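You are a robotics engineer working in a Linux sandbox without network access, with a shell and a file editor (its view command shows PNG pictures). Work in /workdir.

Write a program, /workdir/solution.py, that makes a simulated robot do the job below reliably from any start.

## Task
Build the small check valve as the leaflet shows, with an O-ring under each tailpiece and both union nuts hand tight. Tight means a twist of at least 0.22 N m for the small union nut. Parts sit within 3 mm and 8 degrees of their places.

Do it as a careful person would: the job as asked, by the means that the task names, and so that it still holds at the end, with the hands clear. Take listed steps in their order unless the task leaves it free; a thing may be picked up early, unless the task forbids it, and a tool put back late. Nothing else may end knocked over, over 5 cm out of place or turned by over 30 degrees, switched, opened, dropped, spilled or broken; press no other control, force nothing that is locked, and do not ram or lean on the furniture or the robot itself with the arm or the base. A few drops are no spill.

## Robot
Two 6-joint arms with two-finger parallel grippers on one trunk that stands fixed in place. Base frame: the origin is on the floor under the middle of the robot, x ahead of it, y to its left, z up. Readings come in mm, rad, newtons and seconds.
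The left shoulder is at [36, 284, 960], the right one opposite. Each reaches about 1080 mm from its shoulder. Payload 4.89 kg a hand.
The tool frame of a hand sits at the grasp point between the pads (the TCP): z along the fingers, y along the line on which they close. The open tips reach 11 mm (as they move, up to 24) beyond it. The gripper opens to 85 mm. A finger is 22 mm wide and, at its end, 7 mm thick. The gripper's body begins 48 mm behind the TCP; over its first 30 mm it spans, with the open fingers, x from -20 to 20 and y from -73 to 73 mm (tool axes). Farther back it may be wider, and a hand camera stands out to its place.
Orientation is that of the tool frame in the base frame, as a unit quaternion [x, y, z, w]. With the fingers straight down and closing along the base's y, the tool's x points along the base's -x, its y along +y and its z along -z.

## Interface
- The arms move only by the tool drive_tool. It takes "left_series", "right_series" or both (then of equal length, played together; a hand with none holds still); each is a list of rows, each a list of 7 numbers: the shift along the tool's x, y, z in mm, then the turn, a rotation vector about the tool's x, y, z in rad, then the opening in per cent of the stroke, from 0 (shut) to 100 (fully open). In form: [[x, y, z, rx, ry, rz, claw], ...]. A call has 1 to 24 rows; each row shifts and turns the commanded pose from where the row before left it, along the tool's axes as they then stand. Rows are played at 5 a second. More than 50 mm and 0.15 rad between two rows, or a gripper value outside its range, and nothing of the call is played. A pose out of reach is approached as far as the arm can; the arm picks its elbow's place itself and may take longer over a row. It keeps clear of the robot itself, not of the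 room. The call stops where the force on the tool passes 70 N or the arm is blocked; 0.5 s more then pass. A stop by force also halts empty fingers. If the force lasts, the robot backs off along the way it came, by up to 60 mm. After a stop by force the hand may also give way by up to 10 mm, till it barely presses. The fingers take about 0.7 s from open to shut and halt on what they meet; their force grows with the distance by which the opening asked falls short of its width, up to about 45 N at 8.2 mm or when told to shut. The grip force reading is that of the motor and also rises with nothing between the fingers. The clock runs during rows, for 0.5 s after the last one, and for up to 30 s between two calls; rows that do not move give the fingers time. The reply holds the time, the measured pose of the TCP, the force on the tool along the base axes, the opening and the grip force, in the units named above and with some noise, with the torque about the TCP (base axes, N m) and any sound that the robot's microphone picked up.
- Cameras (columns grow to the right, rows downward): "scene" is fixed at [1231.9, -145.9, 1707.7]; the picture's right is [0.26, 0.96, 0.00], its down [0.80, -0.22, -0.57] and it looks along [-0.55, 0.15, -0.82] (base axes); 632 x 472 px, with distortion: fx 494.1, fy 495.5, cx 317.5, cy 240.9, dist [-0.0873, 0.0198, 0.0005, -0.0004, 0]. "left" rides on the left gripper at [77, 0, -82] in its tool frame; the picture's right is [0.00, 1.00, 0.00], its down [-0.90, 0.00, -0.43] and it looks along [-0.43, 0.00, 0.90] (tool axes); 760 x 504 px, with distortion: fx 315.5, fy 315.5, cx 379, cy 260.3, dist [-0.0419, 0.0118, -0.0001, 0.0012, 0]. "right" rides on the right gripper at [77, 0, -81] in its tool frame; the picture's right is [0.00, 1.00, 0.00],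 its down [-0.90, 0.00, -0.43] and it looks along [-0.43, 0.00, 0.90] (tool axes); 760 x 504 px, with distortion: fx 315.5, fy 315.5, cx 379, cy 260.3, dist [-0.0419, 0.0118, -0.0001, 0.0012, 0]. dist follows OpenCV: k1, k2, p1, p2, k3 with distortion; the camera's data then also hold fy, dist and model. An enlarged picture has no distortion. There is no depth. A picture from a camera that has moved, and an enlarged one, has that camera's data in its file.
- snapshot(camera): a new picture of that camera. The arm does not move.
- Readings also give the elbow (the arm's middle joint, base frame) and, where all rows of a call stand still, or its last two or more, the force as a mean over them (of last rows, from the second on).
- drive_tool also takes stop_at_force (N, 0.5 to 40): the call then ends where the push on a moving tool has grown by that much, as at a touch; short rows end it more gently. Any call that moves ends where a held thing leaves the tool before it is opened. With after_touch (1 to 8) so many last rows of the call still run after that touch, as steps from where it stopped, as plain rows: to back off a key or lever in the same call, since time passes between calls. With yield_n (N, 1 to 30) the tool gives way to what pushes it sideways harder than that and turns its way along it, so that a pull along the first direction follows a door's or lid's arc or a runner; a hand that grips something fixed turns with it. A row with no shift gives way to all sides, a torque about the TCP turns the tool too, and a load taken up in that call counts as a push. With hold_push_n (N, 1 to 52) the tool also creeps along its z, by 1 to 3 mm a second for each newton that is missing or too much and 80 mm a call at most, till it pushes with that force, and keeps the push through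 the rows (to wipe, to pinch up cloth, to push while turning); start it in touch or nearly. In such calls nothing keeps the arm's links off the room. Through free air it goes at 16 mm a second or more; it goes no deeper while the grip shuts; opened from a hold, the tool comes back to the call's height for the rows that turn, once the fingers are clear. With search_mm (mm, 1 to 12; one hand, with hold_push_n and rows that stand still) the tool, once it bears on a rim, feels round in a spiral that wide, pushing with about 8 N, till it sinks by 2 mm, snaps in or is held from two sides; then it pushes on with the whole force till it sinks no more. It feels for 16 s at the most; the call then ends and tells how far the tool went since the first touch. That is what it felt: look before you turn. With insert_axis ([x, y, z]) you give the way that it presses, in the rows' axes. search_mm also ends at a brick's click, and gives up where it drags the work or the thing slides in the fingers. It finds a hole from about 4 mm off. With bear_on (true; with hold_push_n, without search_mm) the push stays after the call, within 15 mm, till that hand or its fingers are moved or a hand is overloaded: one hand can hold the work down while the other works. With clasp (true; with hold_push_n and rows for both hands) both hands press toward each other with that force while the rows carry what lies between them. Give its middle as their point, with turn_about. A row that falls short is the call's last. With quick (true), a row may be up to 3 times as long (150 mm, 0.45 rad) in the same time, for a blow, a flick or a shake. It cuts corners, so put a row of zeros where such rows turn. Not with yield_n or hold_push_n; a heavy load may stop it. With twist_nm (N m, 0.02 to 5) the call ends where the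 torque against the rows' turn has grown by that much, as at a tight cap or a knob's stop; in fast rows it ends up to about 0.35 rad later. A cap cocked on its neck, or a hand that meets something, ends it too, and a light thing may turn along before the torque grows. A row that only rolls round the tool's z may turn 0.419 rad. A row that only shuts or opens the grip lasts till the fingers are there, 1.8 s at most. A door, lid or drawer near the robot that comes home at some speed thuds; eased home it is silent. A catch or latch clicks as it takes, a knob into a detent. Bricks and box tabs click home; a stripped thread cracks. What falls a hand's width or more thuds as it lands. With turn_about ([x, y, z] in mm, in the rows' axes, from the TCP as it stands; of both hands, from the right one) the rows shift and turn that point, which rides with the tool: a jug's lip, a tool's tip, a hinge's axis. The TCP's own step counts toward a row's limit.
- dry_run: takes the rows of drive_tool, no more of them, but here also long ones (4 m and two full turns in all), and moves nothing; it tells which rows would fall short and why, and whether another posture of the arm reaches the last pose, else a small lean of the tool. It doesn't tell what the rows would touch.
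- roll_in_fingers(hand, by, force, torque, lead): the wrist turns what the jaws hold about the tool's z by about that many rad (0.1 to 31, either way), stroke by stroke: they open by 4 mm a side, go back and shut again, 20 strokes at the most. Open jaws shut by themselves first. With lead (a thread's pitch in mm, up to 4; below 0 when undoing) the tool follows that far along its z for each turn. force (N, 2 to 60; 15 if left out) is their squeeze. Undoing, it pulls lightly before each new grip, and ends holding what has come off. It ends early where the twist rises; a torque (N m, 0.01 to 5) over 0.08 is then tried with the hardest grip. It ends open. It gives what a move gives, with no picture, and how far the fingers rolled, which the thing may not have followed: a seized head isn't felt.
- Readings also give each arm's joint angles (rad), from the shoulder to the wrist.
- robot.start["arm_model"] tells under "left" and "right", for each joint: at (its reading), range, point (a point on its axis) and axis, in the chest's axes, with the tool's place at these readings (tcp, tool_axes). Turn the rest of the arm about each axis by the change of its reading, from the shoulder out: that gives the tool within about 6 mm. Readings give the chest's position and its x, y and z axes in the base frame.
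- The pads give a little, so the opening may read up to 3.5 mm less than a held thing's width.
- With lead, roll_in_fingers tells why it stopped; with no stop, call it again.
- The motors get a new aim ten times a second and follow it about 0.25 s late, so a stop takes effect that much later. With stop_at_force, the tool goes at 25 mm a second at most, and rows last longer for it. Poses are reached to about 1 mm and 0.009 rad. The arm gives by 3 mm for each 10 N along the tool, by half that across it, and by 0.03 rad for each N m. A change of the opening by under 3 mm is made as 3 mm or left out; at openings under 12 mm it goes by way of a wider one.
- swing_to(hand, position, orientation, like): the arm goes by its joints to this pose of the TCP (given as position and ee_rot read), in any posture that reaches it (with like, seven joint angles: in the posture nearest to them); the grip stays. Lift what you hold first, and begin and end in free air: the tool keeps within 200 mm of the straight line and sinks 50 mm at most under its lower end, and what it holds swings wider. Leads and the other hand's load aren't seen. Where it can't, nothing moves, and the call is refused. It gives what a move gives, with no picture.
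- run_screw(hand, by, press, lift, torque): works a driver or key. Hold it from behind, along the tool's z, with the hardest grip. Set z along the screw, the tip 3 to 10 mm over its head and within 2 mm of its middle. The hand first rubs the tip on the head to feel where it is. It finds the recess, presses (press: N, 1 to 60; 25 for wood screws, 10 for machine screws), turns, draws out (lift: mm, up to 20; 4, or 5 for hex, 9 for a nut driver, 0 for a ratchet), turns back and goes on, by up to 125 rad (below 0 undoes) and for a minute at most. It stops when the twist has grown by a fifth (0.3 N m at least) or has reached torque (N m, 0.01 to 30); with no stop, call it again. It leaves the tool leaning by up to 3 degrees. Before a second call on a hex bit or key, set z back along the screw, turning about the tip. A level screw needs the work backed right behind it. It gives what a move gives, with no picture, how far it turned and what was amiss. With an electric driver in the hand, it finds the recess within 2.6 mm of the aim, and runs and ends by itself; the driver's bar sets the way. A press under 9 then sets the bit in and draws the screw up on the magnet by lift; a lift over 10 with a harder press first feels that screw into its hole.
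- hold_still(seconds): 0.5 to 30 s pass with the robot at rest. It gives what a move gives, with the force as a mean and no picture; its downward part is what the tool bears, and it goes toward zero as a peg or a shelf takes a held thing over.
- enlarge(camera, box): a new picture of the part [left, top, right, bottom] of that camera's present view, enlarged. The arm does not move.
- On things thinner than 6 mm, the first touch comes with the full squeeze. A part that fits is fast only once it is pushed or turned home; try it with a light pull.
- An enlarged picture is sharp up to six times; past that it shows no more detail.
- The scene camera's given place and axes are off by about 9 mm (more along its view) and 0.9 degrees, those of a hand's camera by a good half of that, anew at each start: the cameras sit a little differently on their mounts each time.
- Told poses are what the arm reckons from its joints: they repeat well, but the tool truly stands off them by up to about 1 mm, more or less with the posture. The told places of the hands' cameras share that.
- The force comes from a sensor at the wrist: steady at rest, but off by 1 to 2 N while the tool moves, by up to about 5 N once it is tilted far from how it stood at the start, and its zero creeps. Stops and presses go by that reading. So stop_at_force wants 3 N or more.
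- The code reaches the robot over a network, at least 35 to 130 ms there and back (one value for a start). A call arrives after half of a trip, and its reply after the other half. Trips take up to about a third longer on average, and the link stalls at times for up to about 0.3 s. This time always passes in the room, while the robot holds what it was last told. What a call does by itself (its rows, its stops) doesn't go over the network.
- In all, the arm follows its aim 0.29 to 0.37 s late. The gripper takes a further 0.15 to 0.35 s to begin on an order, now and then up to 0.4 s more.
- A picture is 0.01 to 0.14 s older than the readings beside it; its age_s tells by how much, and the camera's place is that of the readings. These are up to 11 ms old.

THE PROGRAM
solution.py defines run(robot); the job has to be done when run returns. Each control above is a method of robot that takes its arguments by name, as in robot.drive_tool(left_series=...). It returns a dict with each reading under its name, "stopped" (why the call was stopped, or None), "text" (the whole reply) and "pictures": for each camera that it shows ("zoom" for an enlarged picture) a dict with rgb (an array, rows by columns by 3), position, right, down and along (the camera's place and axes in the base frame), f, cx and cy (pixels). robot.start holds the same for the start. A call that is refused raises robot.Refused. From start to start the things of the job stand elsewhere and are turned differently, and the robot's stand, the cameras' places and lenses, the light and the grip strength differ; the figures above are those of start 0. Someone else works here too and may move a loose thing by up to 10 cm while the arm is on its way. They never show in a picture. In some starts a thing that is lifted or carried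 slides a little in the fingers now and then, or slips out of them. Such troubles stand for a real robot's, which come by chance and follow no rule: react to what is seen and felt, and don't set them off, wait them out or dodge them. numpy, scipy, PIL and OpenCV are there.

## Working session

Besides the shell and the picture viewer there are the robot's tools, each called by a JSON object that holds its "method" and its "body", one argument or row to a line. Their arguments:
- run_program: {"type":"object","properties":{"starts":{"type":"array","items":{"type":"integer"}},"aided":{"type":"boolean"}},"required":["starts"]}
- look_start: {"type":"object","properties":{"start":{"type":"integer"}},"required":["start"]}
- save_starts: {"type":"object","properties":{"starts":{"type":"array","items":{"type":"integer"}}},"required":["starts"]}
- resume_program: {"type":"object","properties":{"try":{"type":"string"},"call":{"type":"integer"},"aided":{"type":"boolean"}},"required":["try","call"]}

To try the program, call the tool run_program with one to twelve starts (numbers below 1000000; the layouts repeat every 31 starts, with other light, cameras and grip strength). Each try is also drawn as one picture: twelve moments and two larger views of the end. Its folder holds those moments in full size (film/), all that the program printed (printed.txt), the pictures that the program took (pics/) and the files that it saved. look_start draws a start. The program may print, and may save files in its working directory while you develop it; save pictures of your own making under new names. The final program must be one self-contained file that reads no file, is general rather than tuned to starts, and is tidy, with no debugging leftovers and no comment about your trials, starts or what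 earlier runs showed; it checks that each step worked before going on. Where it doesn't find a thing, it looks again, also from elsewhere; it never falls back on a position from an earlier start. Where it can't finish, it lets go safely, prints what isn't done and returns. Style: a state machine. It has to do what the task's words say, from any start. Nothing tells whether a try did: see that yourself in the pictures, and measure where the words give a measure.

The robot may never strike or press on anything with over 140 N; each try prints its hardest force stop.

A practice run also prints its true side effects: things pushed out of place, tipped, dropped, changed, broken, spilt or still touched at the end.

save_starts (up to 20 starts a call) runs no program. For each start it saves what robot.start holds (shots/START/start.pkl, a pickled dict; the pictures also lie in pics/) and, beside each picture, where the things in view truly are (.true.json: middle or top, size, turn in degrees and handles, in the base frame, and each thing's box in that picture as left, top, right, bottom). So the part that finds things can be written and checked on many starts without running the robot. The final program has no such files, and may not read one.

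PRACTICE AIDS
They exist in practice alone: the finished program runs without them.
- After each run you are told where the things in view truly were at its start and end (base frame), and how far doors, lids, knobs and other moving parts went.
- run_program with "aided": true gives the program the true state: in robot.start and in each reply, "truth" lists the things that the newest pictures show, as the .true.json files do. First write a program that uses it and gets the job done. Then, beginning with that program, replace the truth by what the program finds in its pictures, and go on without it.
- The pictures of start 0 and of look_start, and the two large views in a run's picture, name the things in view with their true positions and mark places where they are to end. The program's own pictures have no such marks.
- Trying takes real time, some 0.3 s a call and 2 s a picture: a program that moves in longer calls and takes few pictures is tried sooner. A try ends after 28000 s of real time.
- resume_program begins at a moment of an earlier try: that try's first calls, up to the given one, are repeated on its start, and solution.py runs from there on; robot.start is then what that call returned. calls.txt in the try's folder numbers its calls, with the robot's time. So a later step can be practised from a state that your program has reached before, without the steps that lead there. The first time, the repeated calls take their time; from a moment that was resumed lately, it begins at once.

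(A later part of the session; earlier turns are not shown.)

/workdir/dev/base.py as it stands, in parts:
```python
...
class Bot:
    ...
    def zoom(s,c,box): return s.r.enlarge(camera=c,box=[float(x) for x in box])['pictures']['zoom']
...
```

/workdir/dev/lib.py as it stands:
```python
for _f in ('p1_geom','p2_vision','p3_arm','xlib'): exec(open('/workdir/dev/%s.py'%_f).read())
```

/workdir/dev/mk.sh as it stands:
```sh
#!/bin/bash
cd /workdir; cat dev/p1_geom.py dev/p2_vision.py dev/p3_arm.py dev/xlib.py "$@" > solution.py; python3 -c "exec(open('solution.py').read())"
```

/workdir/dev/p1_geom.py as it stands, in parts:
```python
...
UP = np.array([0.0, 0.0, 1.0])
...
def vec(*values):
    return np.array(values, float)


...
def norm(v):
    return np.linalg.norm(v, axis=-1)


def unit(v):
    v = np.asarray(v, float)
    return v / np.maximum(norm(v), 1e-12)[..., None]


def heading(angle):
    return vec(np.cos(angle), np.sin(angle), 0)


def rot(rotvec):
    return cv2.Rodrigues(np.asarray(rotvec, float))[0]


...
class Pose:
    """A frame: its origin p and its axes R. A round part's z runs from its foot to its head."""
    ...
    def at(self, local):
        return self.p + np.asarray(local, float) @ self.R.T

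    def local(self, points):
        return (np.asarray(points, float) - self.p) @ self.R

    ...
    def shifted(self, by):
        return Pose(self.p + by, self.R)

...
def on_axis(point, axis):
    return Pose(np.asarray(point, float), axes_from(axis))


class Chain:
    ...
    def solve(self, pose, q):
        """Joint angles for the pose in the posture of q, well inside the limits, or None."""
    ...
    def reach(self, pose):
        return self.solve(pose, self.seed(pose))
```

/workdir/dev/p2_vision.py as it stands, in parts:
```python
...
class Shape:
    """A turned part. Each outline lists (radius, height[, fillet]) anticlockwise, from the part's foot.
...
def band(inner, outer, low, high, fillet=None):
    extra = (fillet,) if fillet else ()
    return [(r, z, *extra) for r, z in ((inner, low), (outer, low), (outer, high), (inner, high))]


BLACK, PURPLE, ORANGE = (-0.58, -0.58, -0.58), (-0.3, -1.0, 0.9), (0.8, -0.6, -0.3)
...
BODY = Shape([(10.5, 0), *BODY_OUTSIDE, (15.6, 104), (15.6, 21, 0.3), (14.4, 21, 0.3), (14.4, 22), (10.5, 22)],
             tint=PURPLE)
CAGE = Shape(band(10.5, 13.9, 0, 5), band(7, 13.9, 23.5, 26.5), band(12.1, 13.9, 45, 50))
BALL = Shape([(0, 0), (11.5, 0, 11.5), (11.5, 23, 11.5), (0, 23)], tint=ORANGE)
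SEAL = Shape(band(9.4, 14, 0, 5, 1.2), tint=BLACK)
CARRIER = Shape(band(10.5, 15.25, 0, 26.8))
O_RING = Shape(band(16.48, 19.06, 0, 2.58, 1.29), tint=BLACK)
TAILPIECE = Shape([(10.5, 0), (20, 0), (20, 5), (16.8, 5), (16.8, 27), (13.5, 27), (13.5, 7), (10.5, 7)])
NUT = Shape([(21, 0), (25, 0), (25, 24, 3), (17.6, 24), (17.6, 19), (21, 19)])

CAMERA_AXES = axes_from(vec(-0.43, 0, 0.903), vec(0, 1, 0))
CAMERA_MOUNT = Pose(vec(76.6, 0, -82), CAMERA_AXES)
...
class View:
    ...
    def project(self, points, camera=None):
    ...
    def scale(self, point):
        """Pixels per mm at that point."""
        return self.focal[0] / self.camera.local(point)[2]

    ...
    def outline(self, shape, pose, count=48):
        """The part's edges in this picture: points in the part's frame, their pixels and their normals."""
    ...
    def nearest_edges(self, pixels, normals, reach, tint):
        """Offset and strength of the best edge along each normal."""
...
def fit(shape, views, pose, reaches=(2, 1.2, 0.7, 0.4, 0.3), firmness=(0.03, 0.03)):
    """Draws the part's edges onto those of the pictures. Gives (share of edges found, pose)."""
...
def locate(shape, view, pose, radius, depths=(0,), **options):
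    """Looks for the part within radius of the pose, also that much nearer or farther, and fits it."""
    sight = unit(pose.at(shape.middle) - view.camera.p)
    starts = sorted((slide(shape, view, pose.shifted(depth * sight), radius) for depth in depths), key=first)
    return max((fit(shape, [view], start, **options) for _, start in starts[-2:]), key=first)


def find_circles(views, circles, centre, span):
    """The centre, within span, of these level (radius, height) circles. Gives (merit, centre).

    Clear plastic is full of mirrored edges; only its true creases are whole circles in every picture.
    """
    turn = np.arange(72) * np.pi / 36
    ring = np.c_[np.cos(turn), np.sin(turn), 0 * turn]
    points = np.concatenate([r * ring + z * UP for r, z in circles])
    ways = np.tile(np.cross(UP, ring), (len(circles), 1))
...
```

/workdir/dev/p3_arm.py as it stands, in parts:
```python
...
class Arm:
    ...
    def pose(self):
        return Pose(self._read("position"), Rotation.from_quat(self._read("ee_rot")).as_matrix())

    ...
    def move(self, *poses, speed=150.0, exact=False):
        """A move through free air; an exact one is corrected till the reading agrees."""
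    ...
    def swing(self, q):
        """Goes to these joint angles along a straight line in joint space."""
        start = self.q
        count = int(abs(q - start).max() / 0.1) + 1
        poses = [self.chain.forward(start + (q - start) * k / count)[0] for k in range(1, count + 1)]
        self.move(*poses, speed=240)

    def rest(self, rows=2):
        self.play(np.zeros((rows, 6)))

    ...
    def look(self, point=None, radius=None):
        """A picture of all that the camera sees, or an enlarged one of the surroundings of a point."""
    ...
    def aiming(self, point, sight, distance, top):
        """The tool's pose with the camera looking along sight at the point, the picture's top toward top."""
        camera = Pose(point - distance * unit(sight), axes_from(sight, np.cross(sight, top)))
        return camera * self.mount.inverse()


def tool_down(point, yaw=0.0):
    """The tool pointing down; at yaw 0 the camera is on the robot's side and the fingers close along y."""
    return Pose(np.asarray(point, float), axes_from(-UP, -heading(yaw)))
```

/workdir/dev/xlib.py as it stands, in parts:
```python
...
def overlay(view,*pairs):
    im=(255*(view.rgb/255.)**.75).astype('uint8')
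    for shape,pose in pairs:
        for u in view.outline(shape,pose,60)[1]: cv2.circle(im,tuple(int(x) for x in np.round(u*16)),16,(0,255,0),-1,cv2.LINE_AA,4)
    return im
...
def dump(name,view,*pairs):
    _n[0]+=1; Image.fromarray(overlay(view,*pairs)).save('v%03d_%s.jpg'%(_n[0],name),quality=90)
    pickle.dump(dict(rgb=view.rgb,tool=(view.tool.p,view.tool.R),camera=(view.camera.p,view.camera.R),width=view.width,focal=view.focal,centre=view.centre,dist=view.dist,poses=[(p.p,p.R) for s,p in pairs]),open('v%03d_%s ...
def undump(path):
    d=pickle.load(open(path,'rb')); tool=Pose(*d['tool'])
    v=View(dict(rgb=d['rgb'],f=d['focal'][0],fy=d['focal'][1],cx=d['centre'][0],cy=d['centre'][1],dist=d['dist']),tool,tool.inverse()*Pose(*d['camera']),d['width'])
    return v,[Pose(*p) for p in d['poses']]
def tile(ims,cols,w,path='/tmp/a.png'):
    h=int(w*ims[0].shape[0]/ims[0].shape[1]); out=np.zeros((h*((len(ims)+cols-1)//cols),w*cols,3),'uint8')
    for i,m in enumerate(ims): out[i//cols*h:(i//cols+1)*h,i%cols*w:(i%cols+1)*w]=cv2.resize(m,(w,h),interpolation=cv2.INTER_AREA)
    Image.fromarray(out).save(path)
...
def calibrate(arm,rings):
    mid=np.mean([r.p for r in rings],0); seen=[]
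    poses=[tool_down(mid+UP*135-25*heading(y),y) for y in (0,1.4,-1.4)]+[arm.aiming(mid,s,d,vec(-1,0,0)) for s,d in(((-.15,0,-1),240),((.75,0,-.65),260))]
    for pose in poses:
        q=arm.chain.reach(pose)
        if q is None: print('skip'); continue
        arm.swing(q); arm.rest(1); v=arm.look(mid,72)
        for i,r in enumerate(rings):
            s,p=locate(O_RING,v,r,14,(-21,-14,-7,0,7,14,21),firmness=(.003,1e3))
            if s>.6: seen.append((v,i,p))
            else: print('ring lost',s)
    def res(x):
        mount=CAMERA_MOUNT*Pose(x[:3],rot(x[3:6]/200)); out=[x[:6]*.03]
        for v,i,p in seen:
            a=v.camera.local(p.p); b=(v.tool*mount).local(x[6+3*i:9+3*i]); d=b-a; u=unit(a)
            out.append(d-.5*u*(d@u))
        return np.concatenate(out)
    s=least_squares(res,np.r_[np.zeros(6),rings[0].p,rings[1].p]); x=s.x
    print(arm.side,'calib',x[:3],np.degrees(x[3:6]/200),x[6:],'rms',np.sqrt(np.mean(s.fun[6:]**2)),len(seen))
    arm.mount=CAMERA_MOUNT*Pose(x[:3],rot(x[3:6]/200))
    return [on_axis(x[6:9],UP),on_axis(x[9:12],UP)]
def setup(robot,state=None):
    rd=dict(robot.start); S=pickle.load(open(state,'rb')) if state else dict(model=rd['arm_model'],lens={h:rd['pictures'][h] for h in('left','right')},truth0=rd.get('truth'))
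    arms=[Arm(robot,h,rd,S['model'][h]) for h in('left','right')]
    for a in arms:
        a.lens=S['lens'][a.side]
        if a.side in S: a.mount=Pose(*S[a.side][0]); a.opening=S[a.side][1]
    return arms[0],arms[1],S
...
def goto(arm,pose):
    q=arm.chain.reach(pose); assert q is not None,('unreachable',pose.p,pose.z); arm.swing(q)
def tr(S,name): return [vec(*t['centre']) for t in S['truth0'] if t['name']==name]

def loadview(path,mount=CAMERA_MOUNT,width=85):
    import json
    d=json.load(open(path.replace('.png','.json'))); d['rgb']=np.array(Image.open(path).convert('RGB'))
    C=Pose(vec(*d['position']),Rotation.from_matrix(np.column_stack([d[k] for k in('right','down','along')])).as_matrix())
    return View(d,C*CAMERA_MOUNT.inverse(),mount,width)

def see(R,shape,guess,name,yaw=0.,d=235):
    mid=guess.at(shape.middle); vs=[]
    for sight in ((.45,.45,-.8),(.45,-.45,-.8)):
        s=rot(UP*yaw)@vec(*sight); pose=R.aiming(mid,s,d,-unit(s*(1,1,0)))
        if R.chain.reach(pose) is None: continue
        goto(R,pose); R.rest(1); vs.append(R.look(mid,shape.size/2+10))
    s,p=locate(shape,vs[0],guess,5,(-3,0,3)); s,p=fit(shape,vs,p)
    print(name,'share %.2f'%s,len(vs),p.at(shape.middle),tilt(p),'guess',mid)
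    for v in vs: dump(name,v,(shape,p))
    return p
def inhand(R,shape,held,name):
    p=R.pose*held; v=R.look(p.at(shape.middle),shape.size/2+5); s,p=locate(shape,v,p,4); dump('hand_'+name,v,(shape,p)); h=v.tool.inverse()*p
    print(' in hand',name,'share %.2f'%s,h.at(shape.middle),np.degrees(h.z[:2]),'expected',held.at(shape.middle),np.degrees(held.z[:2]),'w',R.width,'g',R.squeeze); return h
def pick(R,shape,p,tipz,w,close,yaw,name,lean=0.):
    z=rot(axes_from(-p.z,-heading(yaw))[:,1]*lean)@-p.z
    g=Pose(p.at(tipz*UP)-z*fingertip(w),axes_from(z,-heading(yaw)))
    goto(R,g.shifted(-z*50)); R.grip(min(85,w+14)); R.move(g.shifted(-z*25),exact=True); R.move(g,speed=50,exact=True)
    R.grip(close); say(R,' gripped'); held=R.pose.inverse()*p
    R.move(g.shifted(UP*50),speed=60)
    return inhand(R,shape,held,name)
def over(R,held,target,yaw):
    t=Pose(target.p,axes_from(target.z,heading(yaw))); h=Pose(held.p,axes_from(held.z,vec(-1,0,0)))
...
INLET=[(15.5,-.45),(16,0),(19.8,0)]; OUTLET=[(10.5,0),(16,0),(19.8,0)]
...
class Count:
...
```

```bash
cd /workdir; python3 - <<'E'
import json,glob
for n in [0,1,3,4,5,10]:
    for c in('left','right','scene'):
        d=json.load(open(f'shots/{n}/pics/000_{c}.json')); print(n,c,d['f'],d.get('fy'),d['cx'],d['cy'],d['dist'])
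E
cat > /tmp/t.py <<'E'
exec(open('/workdir/dev/lib.py').read())
import glob
fs=sorted(glob.glob('/workdir/runs/011_start4/pics/*zoom.png'))[:5]
M0=CAMERA_MOUNT*Pose(vec(-.34,.23,-2.77),rot(np.radians([.15,.24,.17])))
rings=[on_axis(vec(464.6,84.2,778.8),UP),on_axis(vec(464.5,.35,779),UP)]
seen=[]
for f in fs:
    v=loadview(f,M0)
    for i,r in enumerate(rings):
        s,p=locate(O_RING,v,r,4,(-7,0,7),firmness=(.003,1e3)); seen.append((v,i,p)); print(i,'%.2f'%s,v.camera.local(p.p),p.p)
for mode in('dir','dir+f','size free','size free+f'):
    def res(x):
        mount=CAMERA_MOUNT*Pose(x[:3],rot(x[3:6]/200)); out=[x[:6]*.001,x[12:]*.001]
        for v,i,p in seen:
            a=v.camera.local(p.p)*vec(1,1,1+(x[12]/100 if '+f' in mode else 0))*(1+x[13]/100); b=(v.tool*mount).local(x[6+3*i:9+3*i]); d=b-a; u=unit(a)
            out.append(d-(1 if 'dir' in mode else .7)*u*(d@u))
        return np.concatenate(out)
    s=least_squares(res,np.r_[np.zeros(6),rings[0].p,rings[1].p,0,0]); x=s.x
    C=np.linalg.inv(s.jac.T@s.jac)
    print(mode,x[:3],np.degrees(x[3:6]/200),x[6:],'rms',np.sqrt(np.mean(s.fun[8:]**2)),'sd',.1*np.sqrt(np.diag(C))[[0,1,2,12,13]])
E
python3 /tmp/t.py
```

```text
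0 left 315.5 315.5 379.0 260.3 [-0.0419, 0.0118, -0.0001, 0.0012, 0]
0 right 315.5 315.5 379.0 260.3 [-0.0419, 0.0118, -0.0001, 0.0012, 0]
0 scene 494.1 495.5 317.5 240.9 [-0.0873, 0.0198, 0.0005, -0.0004, 0]
1 left 315.5 315.5 379.0 260.3 [-0.0419, 0.0118, -0.0001, 0.0012, 0]
1 right 315.5 315.5 379.0 260.3 [-0.0419, 0.0118, -0.0001, 0.0012, 0]
1 scene 509.1 510.6 317.5 240.9 [-0.0873, 0.0198, 0.0005, -0.0004, 0]
3 left 315.5 315.5 379.0 260.3 [-0.0419, 0.0118, -0.0001, 0.0012, 0]
3 right 315.5 315.5 379.0 260.3 [-0.0419, 0.0118, -0.0001, 0.0012, 0]
3 scene 512.7 514.1 317.5 240.9 [-0.0873, 0.0198, 0.0005, -0.0004, 0]
4 left 315.5 315.5 379.0 260.3 [-0.0419, 0.0118, -0.0001, 0.0012, 0]
4 right 315.5 315.5 379.0 260.3 [-0.0419, 0.0118, -0.0001, 0.0012, 0]
4 scene 518.1 519.6 317.5 240.9 [-0.0873, 0.0198, 0.0005, -0.0004, 0]
5 left 315.5 315.5 379.0 260.3 [-0.0419, 0.0118, -0.0001, 0.0012, 0]
5 right 315.5 315.5 379.0 260.3 [-0.0419, 0.0118, -0.0001, 0.0012, 0]
5 scene 548.1 549.7 317.5 240.9 [-0.0873, 0.0198, 0.0005, -0.0004, 0]
10 left 315.5 315.5 379.0 260.3 [-0.0419, 0.0118, -0.0001, 0.0012, 0]
10 right 315.5 315.5 379.0 260.3 [-0.0419, 0.0118, -0.0001, 0.0012, 0]
10 scene 554.0 555.5 317.5 240.9 [-0.0873, 0.0198, 0.0005, -0.0004, 0]
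0 1.00 [ 40.77  -1.46 242.27] [464.53  84.17 778.27]
1 1.00 [-43.13  -1.35 241.97] [464.42   0.27 778.3 ]
0 1.00 [  6.39  36.   260.49] [464.58  84.16 778.  ]
1 1.00 [ -7.81 -38.63 224.61] [464.47   0.14 778.31]
0 1.00 [  7.09 -38.22 224.92] [464.72  84.62 778.52]
1 1.00 [ -7.65  36.52 260.19] [464.61   0.67 778.46]
0 1.00 [ 41.61  -0.99 242.6 ] [464.27  84.25 778.79]
1 1.00 [-42.19  -0.32 242.37] [464.15   0.45 778.85]
0 0.88 [ 41.33   1.   263.54] [464.95  84.47 777.94]
1 0.96 [-42.68   0.58 263.35] [464.99   0.46 777.85]
dir [ 0.62  0.26 -0.67] [ 0.06 -0.    0.32] [464.85  83.81 778.74 464.44   0.73 778.85   0.    -0.02] rms 0.04328551168223241 sd [  0.8    0.9    6.07 100.   100.  ]
dir+f [ 0.63  0.27 -0.52] [ 0.06 -0.    0.32] [464.85  84.29 778.76 464.42   0.25 778.86  -1.21  -0.02] rms 0.04273025333025658 sd [  0.8    0.89   6.01   3.13 100.  ]
size free [0.35 0.01 2.63] [0.   0.06 0.15] [464.73  83.27 778.72 464.56   1.31 778.89   0.    -2.35] rms 0.05477226694943542 sd [  0.63   0.61   2.84 100.     1.14]
size free+f [0.35 0.05 2.61] [0.01 0.06 0.16] [464.73  83.32 778.72 464.56   1.26 778.89  -0.11  -2.24] rms 0.05474728865540128 sd [0.63 0.77 2.85 1.16 1.67]
```

```bash
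cd /workdir; grep -H calib runs/*/printed.txt; python3 - <<'E'
import json
for n in [0,4,10]:
    d=json.load(open(f'shots/{n}/pics/000_scene.true.json'))
    T=d if isinstance(d,list) else d.get('things',d)
    print(n,[t['centre'] for t in T if t['name']=='thin o-ring'])
E
```

```text
runs/008_start0/printed.txt:right calib [-0.91  6.17  6.95] [-0.   -0.04 -0.79] [465.02  33.73 779.01 465.81 -50.33 779.3 ] rms 0.11761012810113526 10
runs/008_start0/printed.txt:left calib [ 0. -0. -0.] [ 0. -0.  0.] [454.65  36.78 791.04 454.77 -47.26 790.57] rms 2.7090386874247744e-14 2
runs/010_start4/printed.txt:left calib [-0.9   0.27 -2.84] [0.15 0.36 0.22] [464.69  84.23 778.82 464.51   0.36 778.89] rms 0.07696639364045041 10
runs/011_start4/printed.txt:left calib [-0.34  0.23 -2.77] [0.15 0.24 0.17] [464.63  84.21 778.79 464.49   0.35 778.95] rms 0.06507614347569776 10
0 [[465.0, 35.0, 780.0], [465.0, -50.0, 780.0]]
4 [[465.0, 85.0, 780.0], [465.0, 0.0, 780.0]]
10 [[515.0, 35.0, 780.0], [515.0, -50.0, 780.0]]
```

```bash
cd /workdir; cat > dev/e9.py <<'E'
def run(robot):
    robot=Count(robot); L,R,S=setup(robot)
    rings=[on_axis(c-UP*1.3,UP) for c in tr(S,'thin o-ring')]
    goto(R,tool_down(vec(400,-400,1130))); A=L; Y=-.5
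    mid=np.mean([r.p for r in rings],0)
    def shot(pose,pt,rad,name):
        q=A.chain.reach(pose)
        if q is None: print('skip',name); return
        A.swing(q); A.rest(2); dump(name,A.look(pt,rad))
    for y,h in ((0,135),(1.4,135),(-1.4,135),(0,50),(0,260),(1.4,50),(-1.4,50),(1.4,260),(-1.4,260)):
        shot(tool_down(mid+UP*h+(50-.47*h)*heading(y)*-1+0*heading(y),y) if 0 else tool_down(mid+UP*h-(.476*(h+82)-76.6)*heading(y),y),mid,72,'ring')
    for s,d in(((-.15,0,-1),240),((.75,0,-.65),260),((.75,0,-.65),170),((.5,.6,-.65),200),((.5,-.6,-.65),200)):
        shot(A.aiming(mid,s,d,vec(-1,0,0)),mid,72,'ring')
    for name,i,shape in(('thick seat seal',0,SEAL),('white seat carrier',0,CARRIER),('small tailpiece',0,TAILPIECE),('small union nut',0,NUT),('orange check ball',0,BALL),('grey ball cage',0,CAGE),('clear valve body',0,BODY)):
        c=tr(S,name)[i]; A.move(A.pose.shifted(UP*(1000-A.pose.p[2])))
        for y in (-1.2,0,1.2):
            h=150 if shape is not BODY else 130
            shot(tool_down(c+UP*h-(.55*(h+82)-76.6)*heading(Y+y),Y+y),c,shape.size/2+4,name.split()[-1])
E
dev/mk.sh dev/e9.py
```

```text
(no output)
```

{"method": "run_program", "body": {
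  "starts": [4],
  "aided": true
}}

```text
start 4: the program ran to its end; ended at 212 s after 123 calls; force stops 0; side effects: none; picture: runs/012_start4/film.png
truly, at the start (base frame, mm): clear valve body middle [718.0, 63.0, 823.0], turned 77.0 degrees; grey ball cage middle [746.0, -19.0, 796.0], turned -71.0 degrees; orange check ball middle [589.0, 36.0, 781.0], turned -121.0 degrees; thick seat seal middle [795.0, -10.0, 781.0], turned 0.0 degrees; small tailpiece middle [530.0, 58.0, 783.0], turned -92.0 degrees; small tailpiece middle [634.0, -66.0, 780.0], turned 15.0 degrees; white seat carrier middle [591.0, 127.0, 783.0], turned 164.0 degrees; thin o-ring middle [465.0, 85.0, 780.0], turned 0.0 degrees; small union nut middle [803.0, 104.0, 782.0], turned 1.0 degrees; thin o-ring middle [465.0, 0.0, 780.0], turned 0.0 degrees; small union nut middle [973.0, -25.0, 782.0], turned 95.0 degrees; red desk sign middle [779.0, 396.0, 807.0], turned -16.0 degrees; desk sign back leaf middle [785.0, 415.0, 807.0], turned to 0.0 degrees (shut -20.0, open 0.0); outlet tailpiece middle [623.0, 241.0, 791.0], turned -114.0 degrees; outlet union nut middle [606.0, 249.0, 791.0], turned 66.0 degrees; valve leaflet middle [514.0, 500.0, 893.0], turned 0.0 degrees
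truly, at the end (base frame, mm): clear valve body middle [718.0, 63.0, 823.0], turned 77.0 degrees; grey ball cage middle [746.0, -19.0, 796.0], turned -71.0 degrees; orange check ball middle [589.0, 36.0, 781.0], turned -121.0 degrees; thick seat seal middle [795.0, -10.0, 781.0], turned 0.0 degrees; small tailpiece middle [530.0, 58.0, 783.0], turned -92.0 degrees; small tailpiece middle [634.0, -66.0, 780.0], turned 15.0 degrees; white seat carrier middle [591.0, 127.0, 783.0], turned 164.0 degrees; thin o-ring middle [446.0, 122.0, 771.0], turned 56.0 degrees; small union nut middle [803.0, 104.0, 782.0], turned 1.0 degrees; thin o-ring middle [467.0, 13.0, 776.0], turned 2.0 degrees; small union nut middle [973.0, -25.0, 782.0], turned 95.0 degrees; plywood valve board middle [700.0, 40.0, 769.0], turned 0.0 degrees; outlet tailpiece middle [623.0, 241.0, 791.0], turned -114.0 degrees; outlet union nut middle [606.0, 249.0, 791.0], turned 66.0 degrees; clear check valve middle [550.0, 274.0, 791.0], turned 66.0 degrees; blue parts tray middle [925.0, 215.0, 770.0], turned 2.0 degrees
truly, parts that move: desk sign back leaf turns from -20 (shut) to 0 (open) degrees: 0 at the start, 0 to 0 on the way, 0 at the end
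```

```bash
cd /workdir; cat runs/012*/printed.txt; cat > /tmp/t.py <<'E'
exec(open('/workdir/dev/lib.py').read())
import glob
fs=sorted(glob.glob('/workdir/runs/012_start4/v*_ring.pkl'))
M0=CAMERA_MOUNT*Pose(vec(-.34,.23,-5.5),rot(np.radians([.15,.24,.17])))
rings=[on_axis(vec(464.6,84.8,778.8),UP),on_axis(vec(464.5,-.2,779),UP)]
k=1.012
O_RING=Shape(band(16.48*k,19.06*k,0,2.58*k,1.29*k),tint=BLACK)
seen=[]
for f in fs:
    v,_=undump(f); v.camera=v.tool*M0
    for i,r in enumerate(rings):
        s,p=locate(O_RING,v,r,4,(-4,0,4),firmness=(.003,1e3)); print(f[-12:],i,'%.2f'%s,v.camera.local(p.p),p.p,v.tool.p)
        if s>.8 and norm(p.p-r.p)<4: seen.append((v,i,p))
for mode in('dir','dir+f','size free','size free+f'):
    def res(x):
        mount=CAMERA_MOUNT*Pose(x[:3],rot(x[3:6]/200)); out=[x[:6]*.001,x[12:]*.001]
        for v,i,p in seen:
            a=v.camera.local(p.p)*vec(1,1,1+(x[12]/100 if '+f' in mode else 0))*(1+x[13]/100); b=(v.tool*mount).local(x[6+3*i:9+3*i]); d=b-a; u=unit(a)
            out.append(d-(1 if 'dir' in mode else .7)*u*(d@u))
        return np.concatenate(out)
    s=least_squares(res,np.r_[np.zeros(6),rings[0].p,rings[1].p,0,0]); x=s.x
    C=np.linalg.inv(s.jac.T@s.jac)
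    print(mode,x[:3],np.degrees(x[3:6]/200),x[6:],'rms %.3f'%np.sqrt(np.mean(s.fun[8:]**2)),'sd',.1*np.sqrt(np.diag(C))[[0,1,2,12,13]])
E
python3 /tmp/t.py
```

```text
001_ring.pkl 0 1.00 [ 41.01   0.45 246.18] [464.78  84.78 778.33] [438.   43.3 913.5]
001_ring.pkl 1 1.00 [-43.9    0.56 245.87] [464.68  -0.13 778.36] [438.   43.3 913.5]
002_ring.pkl 0 1.00 [  6.81  38.2  264.16] [464.64  84.72 778.45] [460.4  15.5 913.7]
002_ring.pkl 1 1.00 [ -7.89 -37.28 227.89] [464.52  -0.3  778.74] [460.4  15.5 913.7]
003_ring.pkl 0 1.00 [  6.83 -38.05 227.59] [464.82  84.85 778.8 ] [460.5  68.6 913.8]
003_ring.pkl 1 1.00 [ -7.73  37.44 263.78] [464.75  -0.13 778.7 ] [460.5  68.6 913.8]
004_ring.pkl 0 1.00 [ 41.59  -0.25 151.78] [465.17  84.78 778.38] [479.3  42.9 828.4]
004_ring.pkl 1 1.00 [-43.31   0.03 151.39] [465.05  -0.12 778.47] [479.3  42.9 828.4]
005_ring.pkl 0 1.00 [ 41.83   0.22 383.78] [464.54  84.53 778.33] [ 378.    42.3 1037.7]
005_ring.pkl 1 1.00 [-43.08   0.37 383.59] [464.46  -0.38 778.39] [ 378.    42.3 1037.7]
006_ring.pkl 0 1.00 [  6.15  36.95 170.55] [465.07  84.9  778.35] [467.   56.6 829.6]
006_ring.pkl 1 1.00 [ -7.78 -38.68 134.28] [464.92  -0.12 778.66] [467.   56.6 829.6]
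007_ring.pkl 0 1.00 [  7.4  -37.54 134.47] [464.94  84.62 778.41] [466.8  29.  829. ]
007_ring.pkl 1 1.00 [ -7.14  38.09 170.34] [464.85  -0.33 778.38] [466.8  29.  829. ]
008_ring.pkl 0 1.00 [  6.85  37.44 402.2 ] [464.55  84.38 778.45] [ 450.4  -42.2 1038.9]
008_ring.pkl 1 1.00 [ -7.53 -38.14 366.01] [464.39  -0.65 778.78] [ 450.4  -42.2 1038.9]
009_ring.pkl 0 1.00 [  7.76 -37.61 365.47] [464.91  85.01 779.05] [ 450.5  127.7 1038.3]
009_ring.pkl 1 1.00 [ -7.17  37.8  401.64] [464.82   0.05 778.99] [ 450.5  127.7 1038.3]
010_ring.pkl 0 1.00 [ 40.74  -0.13 244.85] [464.47  84.71 778.9 ] [517.7  42.7 904.5]
010_ring.pkl 1 1.00 [-44.06   0.26 244.09] [464.36  -0.09 779.02] [517.7  42.7 904.5]
011_ring.pkl 0 0.88 [ 42.06   0.4  266.41] [465.34  84.68 778.09] [371.9  42.1 904.9]
011_ring.pkl 1 0.96 [-42.98   0.07 266.  ] [465.26  -0.36 778.11] [371.9  42.1 904.9]
012_ring.pkl 0 0.83 [ 41.97   0.31 176.14] [465.18  84.92 778.51] [439.3  42.9 845.8]
012_ring.pkl 1 0.94 [-43.1    0.42 176.15] [465.14  -0.15 778.52] [439.3  42.9 845.8]
013_ring.pkl 0 0.98 [ 30.66 -14.21 231.21] [464.84  85.33 778.25] [448.9 -23.8 850.5]
013_ring.pkl 1 0.96 [-31.54  14.09 180.39] [464.72   0.17 778.47] [448.9 -23.8 850.5]
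014_ring.pkl 0 0.15 [ 25.14  16.9  173.39] [464.18  85.67 788.42] [449.3 108.5 850.9]
014_ring.pkl 1 0.19 [-27.75 -16.65 223.19] [459.25   6.26 779.77] [449.3 108.5 850.9]
dir [-0.35  0.11 -6.26] [0.06 0.23 0.15] [464.8   84.72 778.96 464.72  -0.33 779.02  -0.     0.02] rms 0.096 sd [  0.07   0.07   0.35 100.   100.  ]
dir+f [-0.36  0.12 -6.24] [0.06 0.23 0.16] [464.81  84.53 778.95 464.72  -0.14 779.01   0.44  -0.01] rms 0.096 sd [  0.07   0.08   0.36   1.14 100.  ]
size free [-0.35  0.13 -6.4 ] [0.06 0.23 0.14] [464.8   84.75 778.97 464.73  -0.35 779.06   0.     0.18] rms 0.106 sd [  0.07   0.07   0.19 100.     0.07]
size free+f [-0.35  0.13 -6.4 ] [0.06 0.23 0.13] [464.8   84.84 778.98 464.74  -0.44 779.07  -0.2    0.38] rms 0.106 sd [0.07 0.07 0.19 0.43 0.44]
```

```bash
cd /workdir; cat > dev/meas3.py <<'E'
exec(open('/workdir/dev/lib.py').read())
import glob
M0=CAMERA_MOUNT*Pose(vec(-.35,.12,-6.3),rot(np.radians([.06,.23,.15])))
def views(name):
    out=[]
    for f in sorted(glob.glob('/workdir/runs/012_start4/v*_%s.pkl'%name)):
        v,_=undump(f); v.camera=v.tool*M0; out.append(v)
    return out
def dims(make,p0,name,pose,free_tilt=False):
    vs=views(name); p=np.array(p0,float)
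    s,pose=fit(make(*p),vs,pose,firmness=(.003,1e3))
    for reach in(.8,.5,.4,.3,.3,.3):
        def offs(p,pose):
            sh=make(*p); A=[]
            return sh
        rows=[];miss=[];W=[]
        sh=make(*p)
        for v in vs:
            pts,pix,nrm=v.outline(sh,pose,90); sc=v.scale(pose.p)
            o,st=v.nearest_edges(pix,nrm,max(2,reach*sc),sh.tint)
            r=np.hypot(pts[:,0],pts[:,1]); rz=np.c_[r,pts[:,2]]
            # nearest side of outline
            t=np.clip(((rz[:,None]-sh.corners)*sh.sides).sum(2)/(sh.sides**2).sum(1),0,1)
            k=norm(rz[:,None]-sh.corners-t[...,None]*sh.sides).argmin(1); t=t[np.arange(len(k)),k][:,None]
            cols=[]
            for j in range(len(p)):
                q=p.copy(); q[j]+=.02; s2=make(*q); n=s2.corners[k]+t*s2.sides[k]-(sh.corners[k]+t*sh.sides[k])
                d=np.c_[n[:,0]*pts[:,0]/np.maximum(r,1e-6),n[:,0]*pts[:,1]/np.maximum(r,1e-6),n[:,1]]
                cols.append(((v.project(pose.at(pts+d))-pix)*nrm).sum(1)/.02/sc)
            for e in np.eye(3): cols.append(((v.project(pose.at(pts)+.02*e)-pix)*nrm).sum(1)/.02/sc)
            rows.append(np.array(cols).T); miss.append(o/sc); W.append(np.clip((st-1)/4,0,1))
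        J,m,W=(np.concatenate(e) for e in(rows,miss,W)); x=np.zeros(J.shape[1])
        for _ in range(8):
            w=W/(1+((m-J@x)/(.3*reach))**2); x=np.linalg.solve(J.T@(w[:,None]*J)+.3*np.eye(len(x)),J.T@(w*m))
        p+=x[:-3]; pose=pose.shifted(x[-3:])
    print(name,p,pose.p,'share %.2f'%np.mean(abs(m-J@x)<.15))
    return [overlay(v,(make(*p),pose)) for v in vs]
ims=[]
ims+=dims(lambda a,b,h,f:Shape(band(a,b,0,h,f),tint=BLACK),(9.5,14.1,5,1.5),'seal',on_axis(vec(795,-10,779),UP))
ims+=dims(lambda a,b,h:Shape(band(a,b,0,h)),(10.6,15.4,27),'carrier',on_axis(vec(591,127,770),UP))
ims+=dims(lambda a,b,c,d,e,f,h:Shape([(a,0),(b,0),(b,c),(d,c),(d,h),(e,h),(e,f),(a,f)]),(10.6,20.1,5,17,13.5,7,27),'tailpiece',on_axis(vec(530,58,770),UP))
ims+=dims(lambda a,b,c,d,h,f:Shape([(a,0),(b,0),(b,h,f),(c,h),(c,d),(a,d)]),(21,25.2,17.7,19,24,3),'nut',on_axis(vec(803,104,770),UP))
ims+=dims(lambda r:Shape([(0,0),(r,0,r),(r,2*r,r),(0,2*r)],tint=ORANGE),(11.5,),'ball',on_axis(vec(589,36,770),UP))
ims+=dims(lambda a,b,c,o,z1,z2,z3,z4,h:Shape(band(a,o,0,z1),band(b,o,z2,z3),band(c,o,z4,h)),(10.6,7,12.2,14,5,23.5,26.5,45,50),'cage',on_axis(vec(746,-19,771),UP))
tile(ims[0::3]+ims[1::3],4,400)
vs=views('body'); print(len(vs)); print(find_circles(vs,INLET,vec(718,63,875),(2,2,2)), find_circles(vs,[(r*1.0135,z) for r,z in INLET],vec(718,63,875),(2,2,2)))
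E
python3 dev/meas3.py
```

```text
seal [ 9.46 13.91  5.38  1.28] [794.65 -10.24 779.06] share 0.98
carrier [10.55 15.21 25.56] [590.84 126.85 771.3 ] share 0.79
tailpiece [11.02 20.03  4.55 17.   13.94  3.97 27.03] [529.95  57.78 770.  ] share 0.67
nut [22.48 25.02 17.96 19.17 23.92  2.43] [802.8  103.73 769.98] share 0.87
ball [11.48] [588.91  35.71 770.14] share 0.79
cage [10.37  6.92 12.02 13.91  5.37 23.64 26.52 44.63 49.53] [745.87 -19.29 772.05] share 0.86
3
(np.float64(1.1213830709457397), array([717.85,  62.8 , 876.  ])) (np.float64(1.096470206975937), array([717.9 ,  62.7 , 875.65]))
```

View /tmp/a.png

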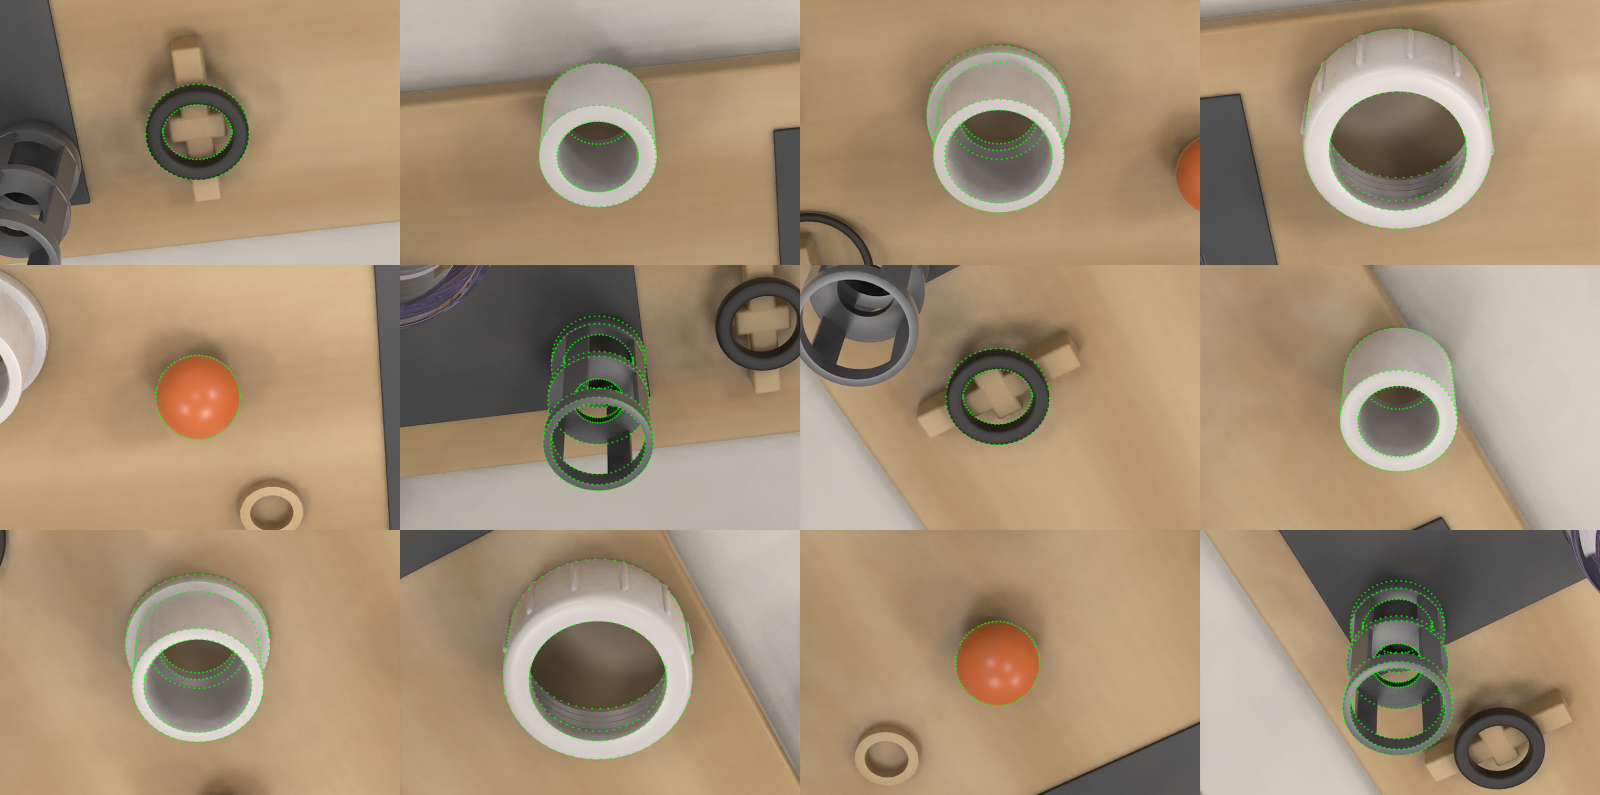

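```bash
cd /workdir; python3 - <<'E'
s=open('dev/p2_vision.py').read()
old=s[s.index("CAGE = Shape"):s.index("CAMERA_AXES =")]
new='''CAGE = Shape(band(10.45, 13.92, 0, 5.5), band(6.95, 13.92, 24, 27), band(12.05, 13.92, 45, 50))
BALL = Shape([(0, 0), (11.5, 0, 11.5), (11.5, 23, 11.5), (0, 23)], tint=ORANGE)
SEAL = Shape(band(9.46, 13.92, 0, 5.3, 1.3), tint=BLACK)
CARRIER = Shape([(10.55, 0), (14.3, 0), (15.22, 1.3), (15.22, 26.85), (10.55, 26.85)])
O_RING = Shape(band(16.7, 19.32, 0, 2.62, 1.31), tint=BLACK)
TAILPIECE = Shape([(10.5, 0), (20, 0), (20, 4.7), (17, 4.7), (17, 27), (13.9, 27), (13.5, 7), (10.5, 7)])
NUT = Shape([(22, 0), (25, 0), (25, 24, 2.4), (17.95, 24), (17.95, 19.2), (22, 19.2)])

'''
s=s.replace(old,new)
s=s.replace('''def find_circles(''','''def triangulate(eyes, points, slack=0.02):
    """The point nearest to all sight lines; along each line its own guess counts a little."""
    holds = [np.eye(3) - (1 - slack) * np.outer(*[unit(point - eye)] * 2) for eye, point in zip(eyes, points)]
    return np.linalg.solve(sum(holds), sum(hold @ point for hold, point in zip(holds, points)))


def find_circles(''')
open('dev/p2_vision.py','w').write(s)
s=open('dev/xlib.py').read()
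s=s.replace("poses=[tool_down(mid+UP*135-25*heading(y),y) for y in (0,1.4,-1.4)]+[arm.aiming(mid,s,d,vec(-1,0,0)) for s,d in(((-.15,0,-1),240),((.75,0,-.65),260))]",
"poses=[tool_down(mid+UP*h-(.476*(h+82)-76.6)*heading(y),y) for y,h in ((0,240),(1.4,135),(0,70),(-1.4,135))]+[arm.aiming(mid,s,d,vec(-1,0,0)) for s,d in(((-.15,0,-1),240),((.75,0,-.65),260))]")
s=s.replace("out.append(d-.5*u*(d@u))","out.append(d-.6*u*(d@u))").replace("out=[x[:6]*.03]","out=[x[:6]*.01]")
s=s.replace("s,p=locate(shape,vs[0],guess,5,(-3,0,3)); s,p=fit(shape,vs,p)",
"ps=[locate(shape,v,guess,5,(-3,0,3))[1] for v in vs]; c=triangulate([v.camera.p for v in vs],[p.at(shape.middle) for p in ps]); print('   singles',[p.at(shape.middle)-c for p in ps]); p=ps[0].shifted(c-ps[0].at(shape.middle)); s,p=fit(shape,vs,p)")
open('dev/xlib.py','w').write(s)
E
sed -i 's/h=pick(A,SEAL,p,1.0,28,25,-1.57,.seal.); up()/h0=pick(A,SEAL,p,1.0,28,26,-1.57,"seal",vision=False); h=h0; up()/; s/goto(A,at(20,h)); h=inhand(A,SEAL,h,.seal.); /goto(A,at(20,h)); inhand(A,SEAL,h,"seal"); /' dev/e8.py
python3 - <<'E'
s=open('/workdir/dev/xlib.py').read()
s=s.replace("yaw,name,lean=0.):","yaw,name,lean=0.,vision=True):").replace("    return inhand(R,shape,held,name)\n","    h=inhand(R,shape,held,name)\n    return h if vision else Pose(held.p*(1,0,1),held.R)\n")
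open('/workdir/dev/xlib.py','w').write(s)
E
dev/mk.sh dev/e8.py; grep -n seal dev/e8.py
```

```text
20:    p=see(A,SEAL,on_axis(tr(S,'thick seat seal')[0]-2.5*UP,UP),'seal',Y); S['seal']=(p.p,p.R); up()
21:    h0=pick(A,SEAL,p,1.0,28,26,-1.57,"seal",vision=False); h=h0; up()
23:    goto(A,at(20,h)); inhand(A,SEAL,h,"seal"); A.move(at(4,h),exact=True)
24:    print(A.follow([at(-3,h)],speed=4,stop_at_force=3)); say(A,'seal in'); print((A.pose*h).p-top)
25:    A.grip(36); note(A); up(); peek(A,top,'seal_in',Y); tell(A); up(); mark('seal')
```

{"method": "run_program", "body": {
  "starts": [4],
  "aided": true
}}

```text
start 4: the program ran to its end; ended at 293 s after 213 calls; force stops 0; side effects: none; picture: runs/013_start4/film.png
truly, at the start (base frame, mm): clear valve body middle [718.0, 63.0, 823.0], turned 77.0 degrees; grey ball cage middle [746.0, -19.0, 796.0], turned -71.0 degrees; orange check ball middle [589.0, 36.0, 781.0], turned -121.0 degrees; thick seat seal middle [795.0, -10.0, 781.0], turned 0.0 degrees; small tailpiece middle [530.0, 58.0, 783.0], turned -92.0 degrees; small tailpiece middle [634.0, -66.0, 780.0], turned 15.0 degrees; white seat carrier middle [591.0, 127.0, 783.0], turned 164.0 degrees; thin o-ring middle [465.0, 85.0, 780.0], turned 0.0 degrees; small union nut middle [803.0, 104.0, 782.0], turned 1.0 degrees; thin o-ring middle [465.0, 0.0, 780.0], turned 0.0 degrees; small union nut middle [973.0, -25.0, 782.0], turned 95.0 degrees; red desk sign middle [779.0, 396.0, 807.0], turned -16.0 degrees; desk sign back leaf middle [785.0, 415.0, 807.0], turned to 0.0 degrees (shut -20.0, open 0.0); outlet tailpiece middle [623.0, 241.0, 791.0], turned -114.0 degrees; outlet union nut middle [606.0, 249.0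, 791.0], turned 66.0 degrees; valve leaflet middle [514.0, 500.0, 893.0], turned 0.0 degrees
truly, at the end (base frame, mm): clear valve body middle [717.0, 63.0, 823.0], turned 78.0 degrees; grey ball cage middle [717.0, 64.0, 818.0], turned -20.0 degrees; orange check ball middle [717.0, 64.0, 830.0], turned -166.0 degrees; thick seat seal middle [794.0, -10.0, 781.0], turned 0.0 degrees; small tailpiece middle [530.0, 58.0, 783.0], turned -92.0 degrees; small tailpiece middle [634.0, -66.0, 780.0], turned 15.0 degrees; white seat carrier middle [717.0, 63.0, 863.0], turned 165.0 degrees; thin o-ring middle [465.0, 85.0, 780.0], turned 0.0 degrees; small union nut middle [803.0, 104.0, 782.0], turned 1.0 degrees; thin o-ring middle [465.0, 0.0, 780.0], turned 0.0 degrees; small union nut middle [973.0, -25.0, 782.0], turned 95.0 degrees; plywood valve board middle [700.0, 40.0, 769.0], turned 0.0 degrees; outlet tailpiece middle [623.0, 241.0, 791.0], turned -114.0 degrees; outlet union nut middle [606.0, 249.0, 791.0], turned 66.0 degrees; clear check valve middle [550.0, 274.0, 791.0], turned 66.0 degrees; inlet union nut middle [495.0, 298.0, 791.0], turned -114.0 degrees
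truly, parts that move: desk sign back leaf turns from -20 (shut) to 0 (open) degrees: 0 at the start, 0 to 0 on the way, 0 at the end
88.7  35.9 801.1] F [-0.1  0.3  0. ] M [-0.03 -0.02  0.01] w 22.7 g 38.5
 in hand ball share 0.80 [ 0.26 -0.09 20.08] [0.19 0.13] expected [ 0.08 -0.23 19.93] [-0.11  0.34] w 22.7 g 38.5
stopped in row 4 (left hand): the force on the tool changed by as much as was asked; the commanded pose now lies on the row's line, as far along as the tool got
ball in left t 137.2 p [717.8  63.3 899.6] F [-0.9  0.8  0.4] M [-0.1  -0.07  0.01] w 22.7 g 38.5
   text: 
   truth [('body', [717.0, 63.0, 823.0], 0), ('cage', [717.0, 63.0, 818.0], 0), ('ball', [717.0, 63.0, 830.0], 4)]
== mark ball 107
   singles [array([ 0.04,  0.14, -0.35]), array([0.12, 0.01, 0.23])]
seal share 0.78 2 [794.82 -10.28 781.31] [0.31 0.29] guess [795.   -10.   781.15]
 gripped left t 174.9 p [795.3 -11.  803.5] F [-0.4  0.2 -0.2] M [-0.03 -0.06  0.02] w 26.2 g 0.0
 in hand seal share 0.09 [-2.47  4.43 18.82] [-1.02 -5.41] expected [ 0.85 -0.29 22.19] [-0.03 -0.17] w 25.9 g 0.0
 mouth 0.88 [716.2   63.05 872.45] [array([ 0.3 , -0.55]), array([ 0.35, -0.15]), array([-0.35,  0.15])]
 in hand seal share 0.34 [ 1.03  4.41 19.93] [ 0.24 -8.48] expected [ 0.85 -0.01 22.19] [-0.03 -0.17] w 25.9 g 0.1
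stopped in row 7 (left hand): the force on the tool changed by as much as was asked; the commanded pose now lies on the row's line, as far along as the tool got
seal in left t 200.2 p [717.2  62.5 899.2] F [-0.1 -0.1  0.8] M [ 0.04 -0.01  0.02] w 25.9 g 0.4
[ 0.24 -0.19  1.91]
   text: 
   truth [('body', [717.0, 63.0, 823.0], 0), ('cage', [717.0, 63.0, 818.0], 0), ('ball', [717.0, 63.0, 830.0], 4)]
== mark seal 156
   singles [array([ 0.03, -0.01,  0.  ]), array([-0.03,  0.04,  0.02])]
carrier share 0.98 2 [590.85 126.74 782.75] [-0.14  0.14] guess [591.   127.   782.92]
 gripped left t 238.9 p [590.9 127.4 808.9] F [ 0.2 -0.3  0.1] M [0.04 0.02 0.01] w 30.4 g 39.0
 in hand carrier share 0.94 [ 0.14 -0.13 26.15] [-0.27  0.23] expected [-0.13 -0.69 26.15] [-0.11  0.25] w 30.4 g 39.0
 mouth 0.92 [716.1   63.15 872.5 ] [array([0.65, 0.75]), array([ 0.25, -0.2 ]), array([-0.05,  0.1 ])]
 in hand carrier share 0.92 [ 0.12 -0.13 26.17] [-0.25  0.25] expected [ 0.14 -0.13 26.15] [-0.27  0.23] w 30.4 g 38.9
None
carrier in left t 266.8 p [715.1  63.7 899.1] F [-0.4  0.2 -0.2] M [-0.02 -0.08  0.01] w 30.4 g 39.3
[ -1.15   0.53 -12.99]
   text: 
   truth [('body', [717.0, 63.0, 823.0], 0), ('cage', [717.0, 64.0, 818.0], 0), ('ball', [717.0, 64.0, 830.0], 4), ('carrier', [717.0, 63.0, 863.0], 0)]
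== mark carrier 213
```

```bash
cd /workdir; head -16 runs/013*/printed.txt;  ls runs/013*/*.jpg | xargs -n1 basename | tr '\n' ' '
```

```text
left calib [-0.63 -0.44 -6.02] [-0.02  0.31  0.08] [464.63  84.84 778.73 464.65  -0.18 778.89] rms 0.10890015407554636 12
 mouth 0.88 [717.45  62.9  872.4 ] [array([ 0.45, -0.5 ]), array([ 0.35, -0.4 ]), array([0. , 0.2])]
   singles [array([ 0.28,  0.17, -0.53]), array([ 0.12, -0.2 , -0.13])]
cage share 0.78 2 [745.77 -19.26 796.19] [-0.07 -0.15] guess [746. -19. 796.]
 gripped left t 73.3 p [745.5 -18.8 832.2] F [ 0.2 -0.2 -0.5] M [0.01 0.03 0.01] w 27.5 g 38.9
 in hand cage share 0.83 [-0.36 -0.12 36.28] [ 0.38 -0.03] expected [-0.55  0.08 36.01] [-0.05 -0.01] w 27.5 g 38.9
 in hand cage share 0.86 [-0.36 -0.12 36.3 ] [ 0.36 -0.05] expected [-0.36 -0.12 36.28] [ 0.38 -0.03] w 27.5 g 39.0
None
cage in left t 86.7 p [716.5  62.9 899.2] F [ 0.2  0.  -0.6] M [0.02 0.   0.02] w 27.5 g 38.8
[ -1.28   0.24 -34.5 ]
   text: 
   truth [('body', [717.0, 63.0, 823.0], 0), ('cage', [716.0, 63.0, 818.0], 0)]
== mark cage 69
   singles [array([ 0.43,  0.12, -0.49]), array([ 0.05, -0.33, -0.46])]
ball share 1.00 2 [588.66  35.79 781.17] [-0.65  1.3 ] guess [589.  36. 781.]
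 gripped left t 125.9 p [588.7  35.9 801.1] F [-0.1  0.3  0. ] M [-0.03 -0.02  0.01] w 22.7 g 38.5
v001_mouth.jpg v002_mouth.jpg v003_mouth.jpg v004_cage.jpg v005_cage.jpg v006_hand_cage.jpg v007_hand_cage.jpg v008_cage_in.jpg v009_ball.jpg v010_ball.jpg v011_hand_ball.jpg v012_ball_in.jpg v013_seal.jpg v014_seal.jpg v015_hand_seal.jpg v016_mouth.jpg v017_mouth.jpg v018_mouth.jpg v019_hand_seal.jpg v020_seal_in.jpg v021_carrier.jpg v022_carrier.jpg v023_hand_carrier.jpg v024_mouth.jpg v025_mouth.jpg v026_mouth.jpg v027_hand_carrier.jpg v028_carrier_in.jpg v029_carrier_in.jpg 
```

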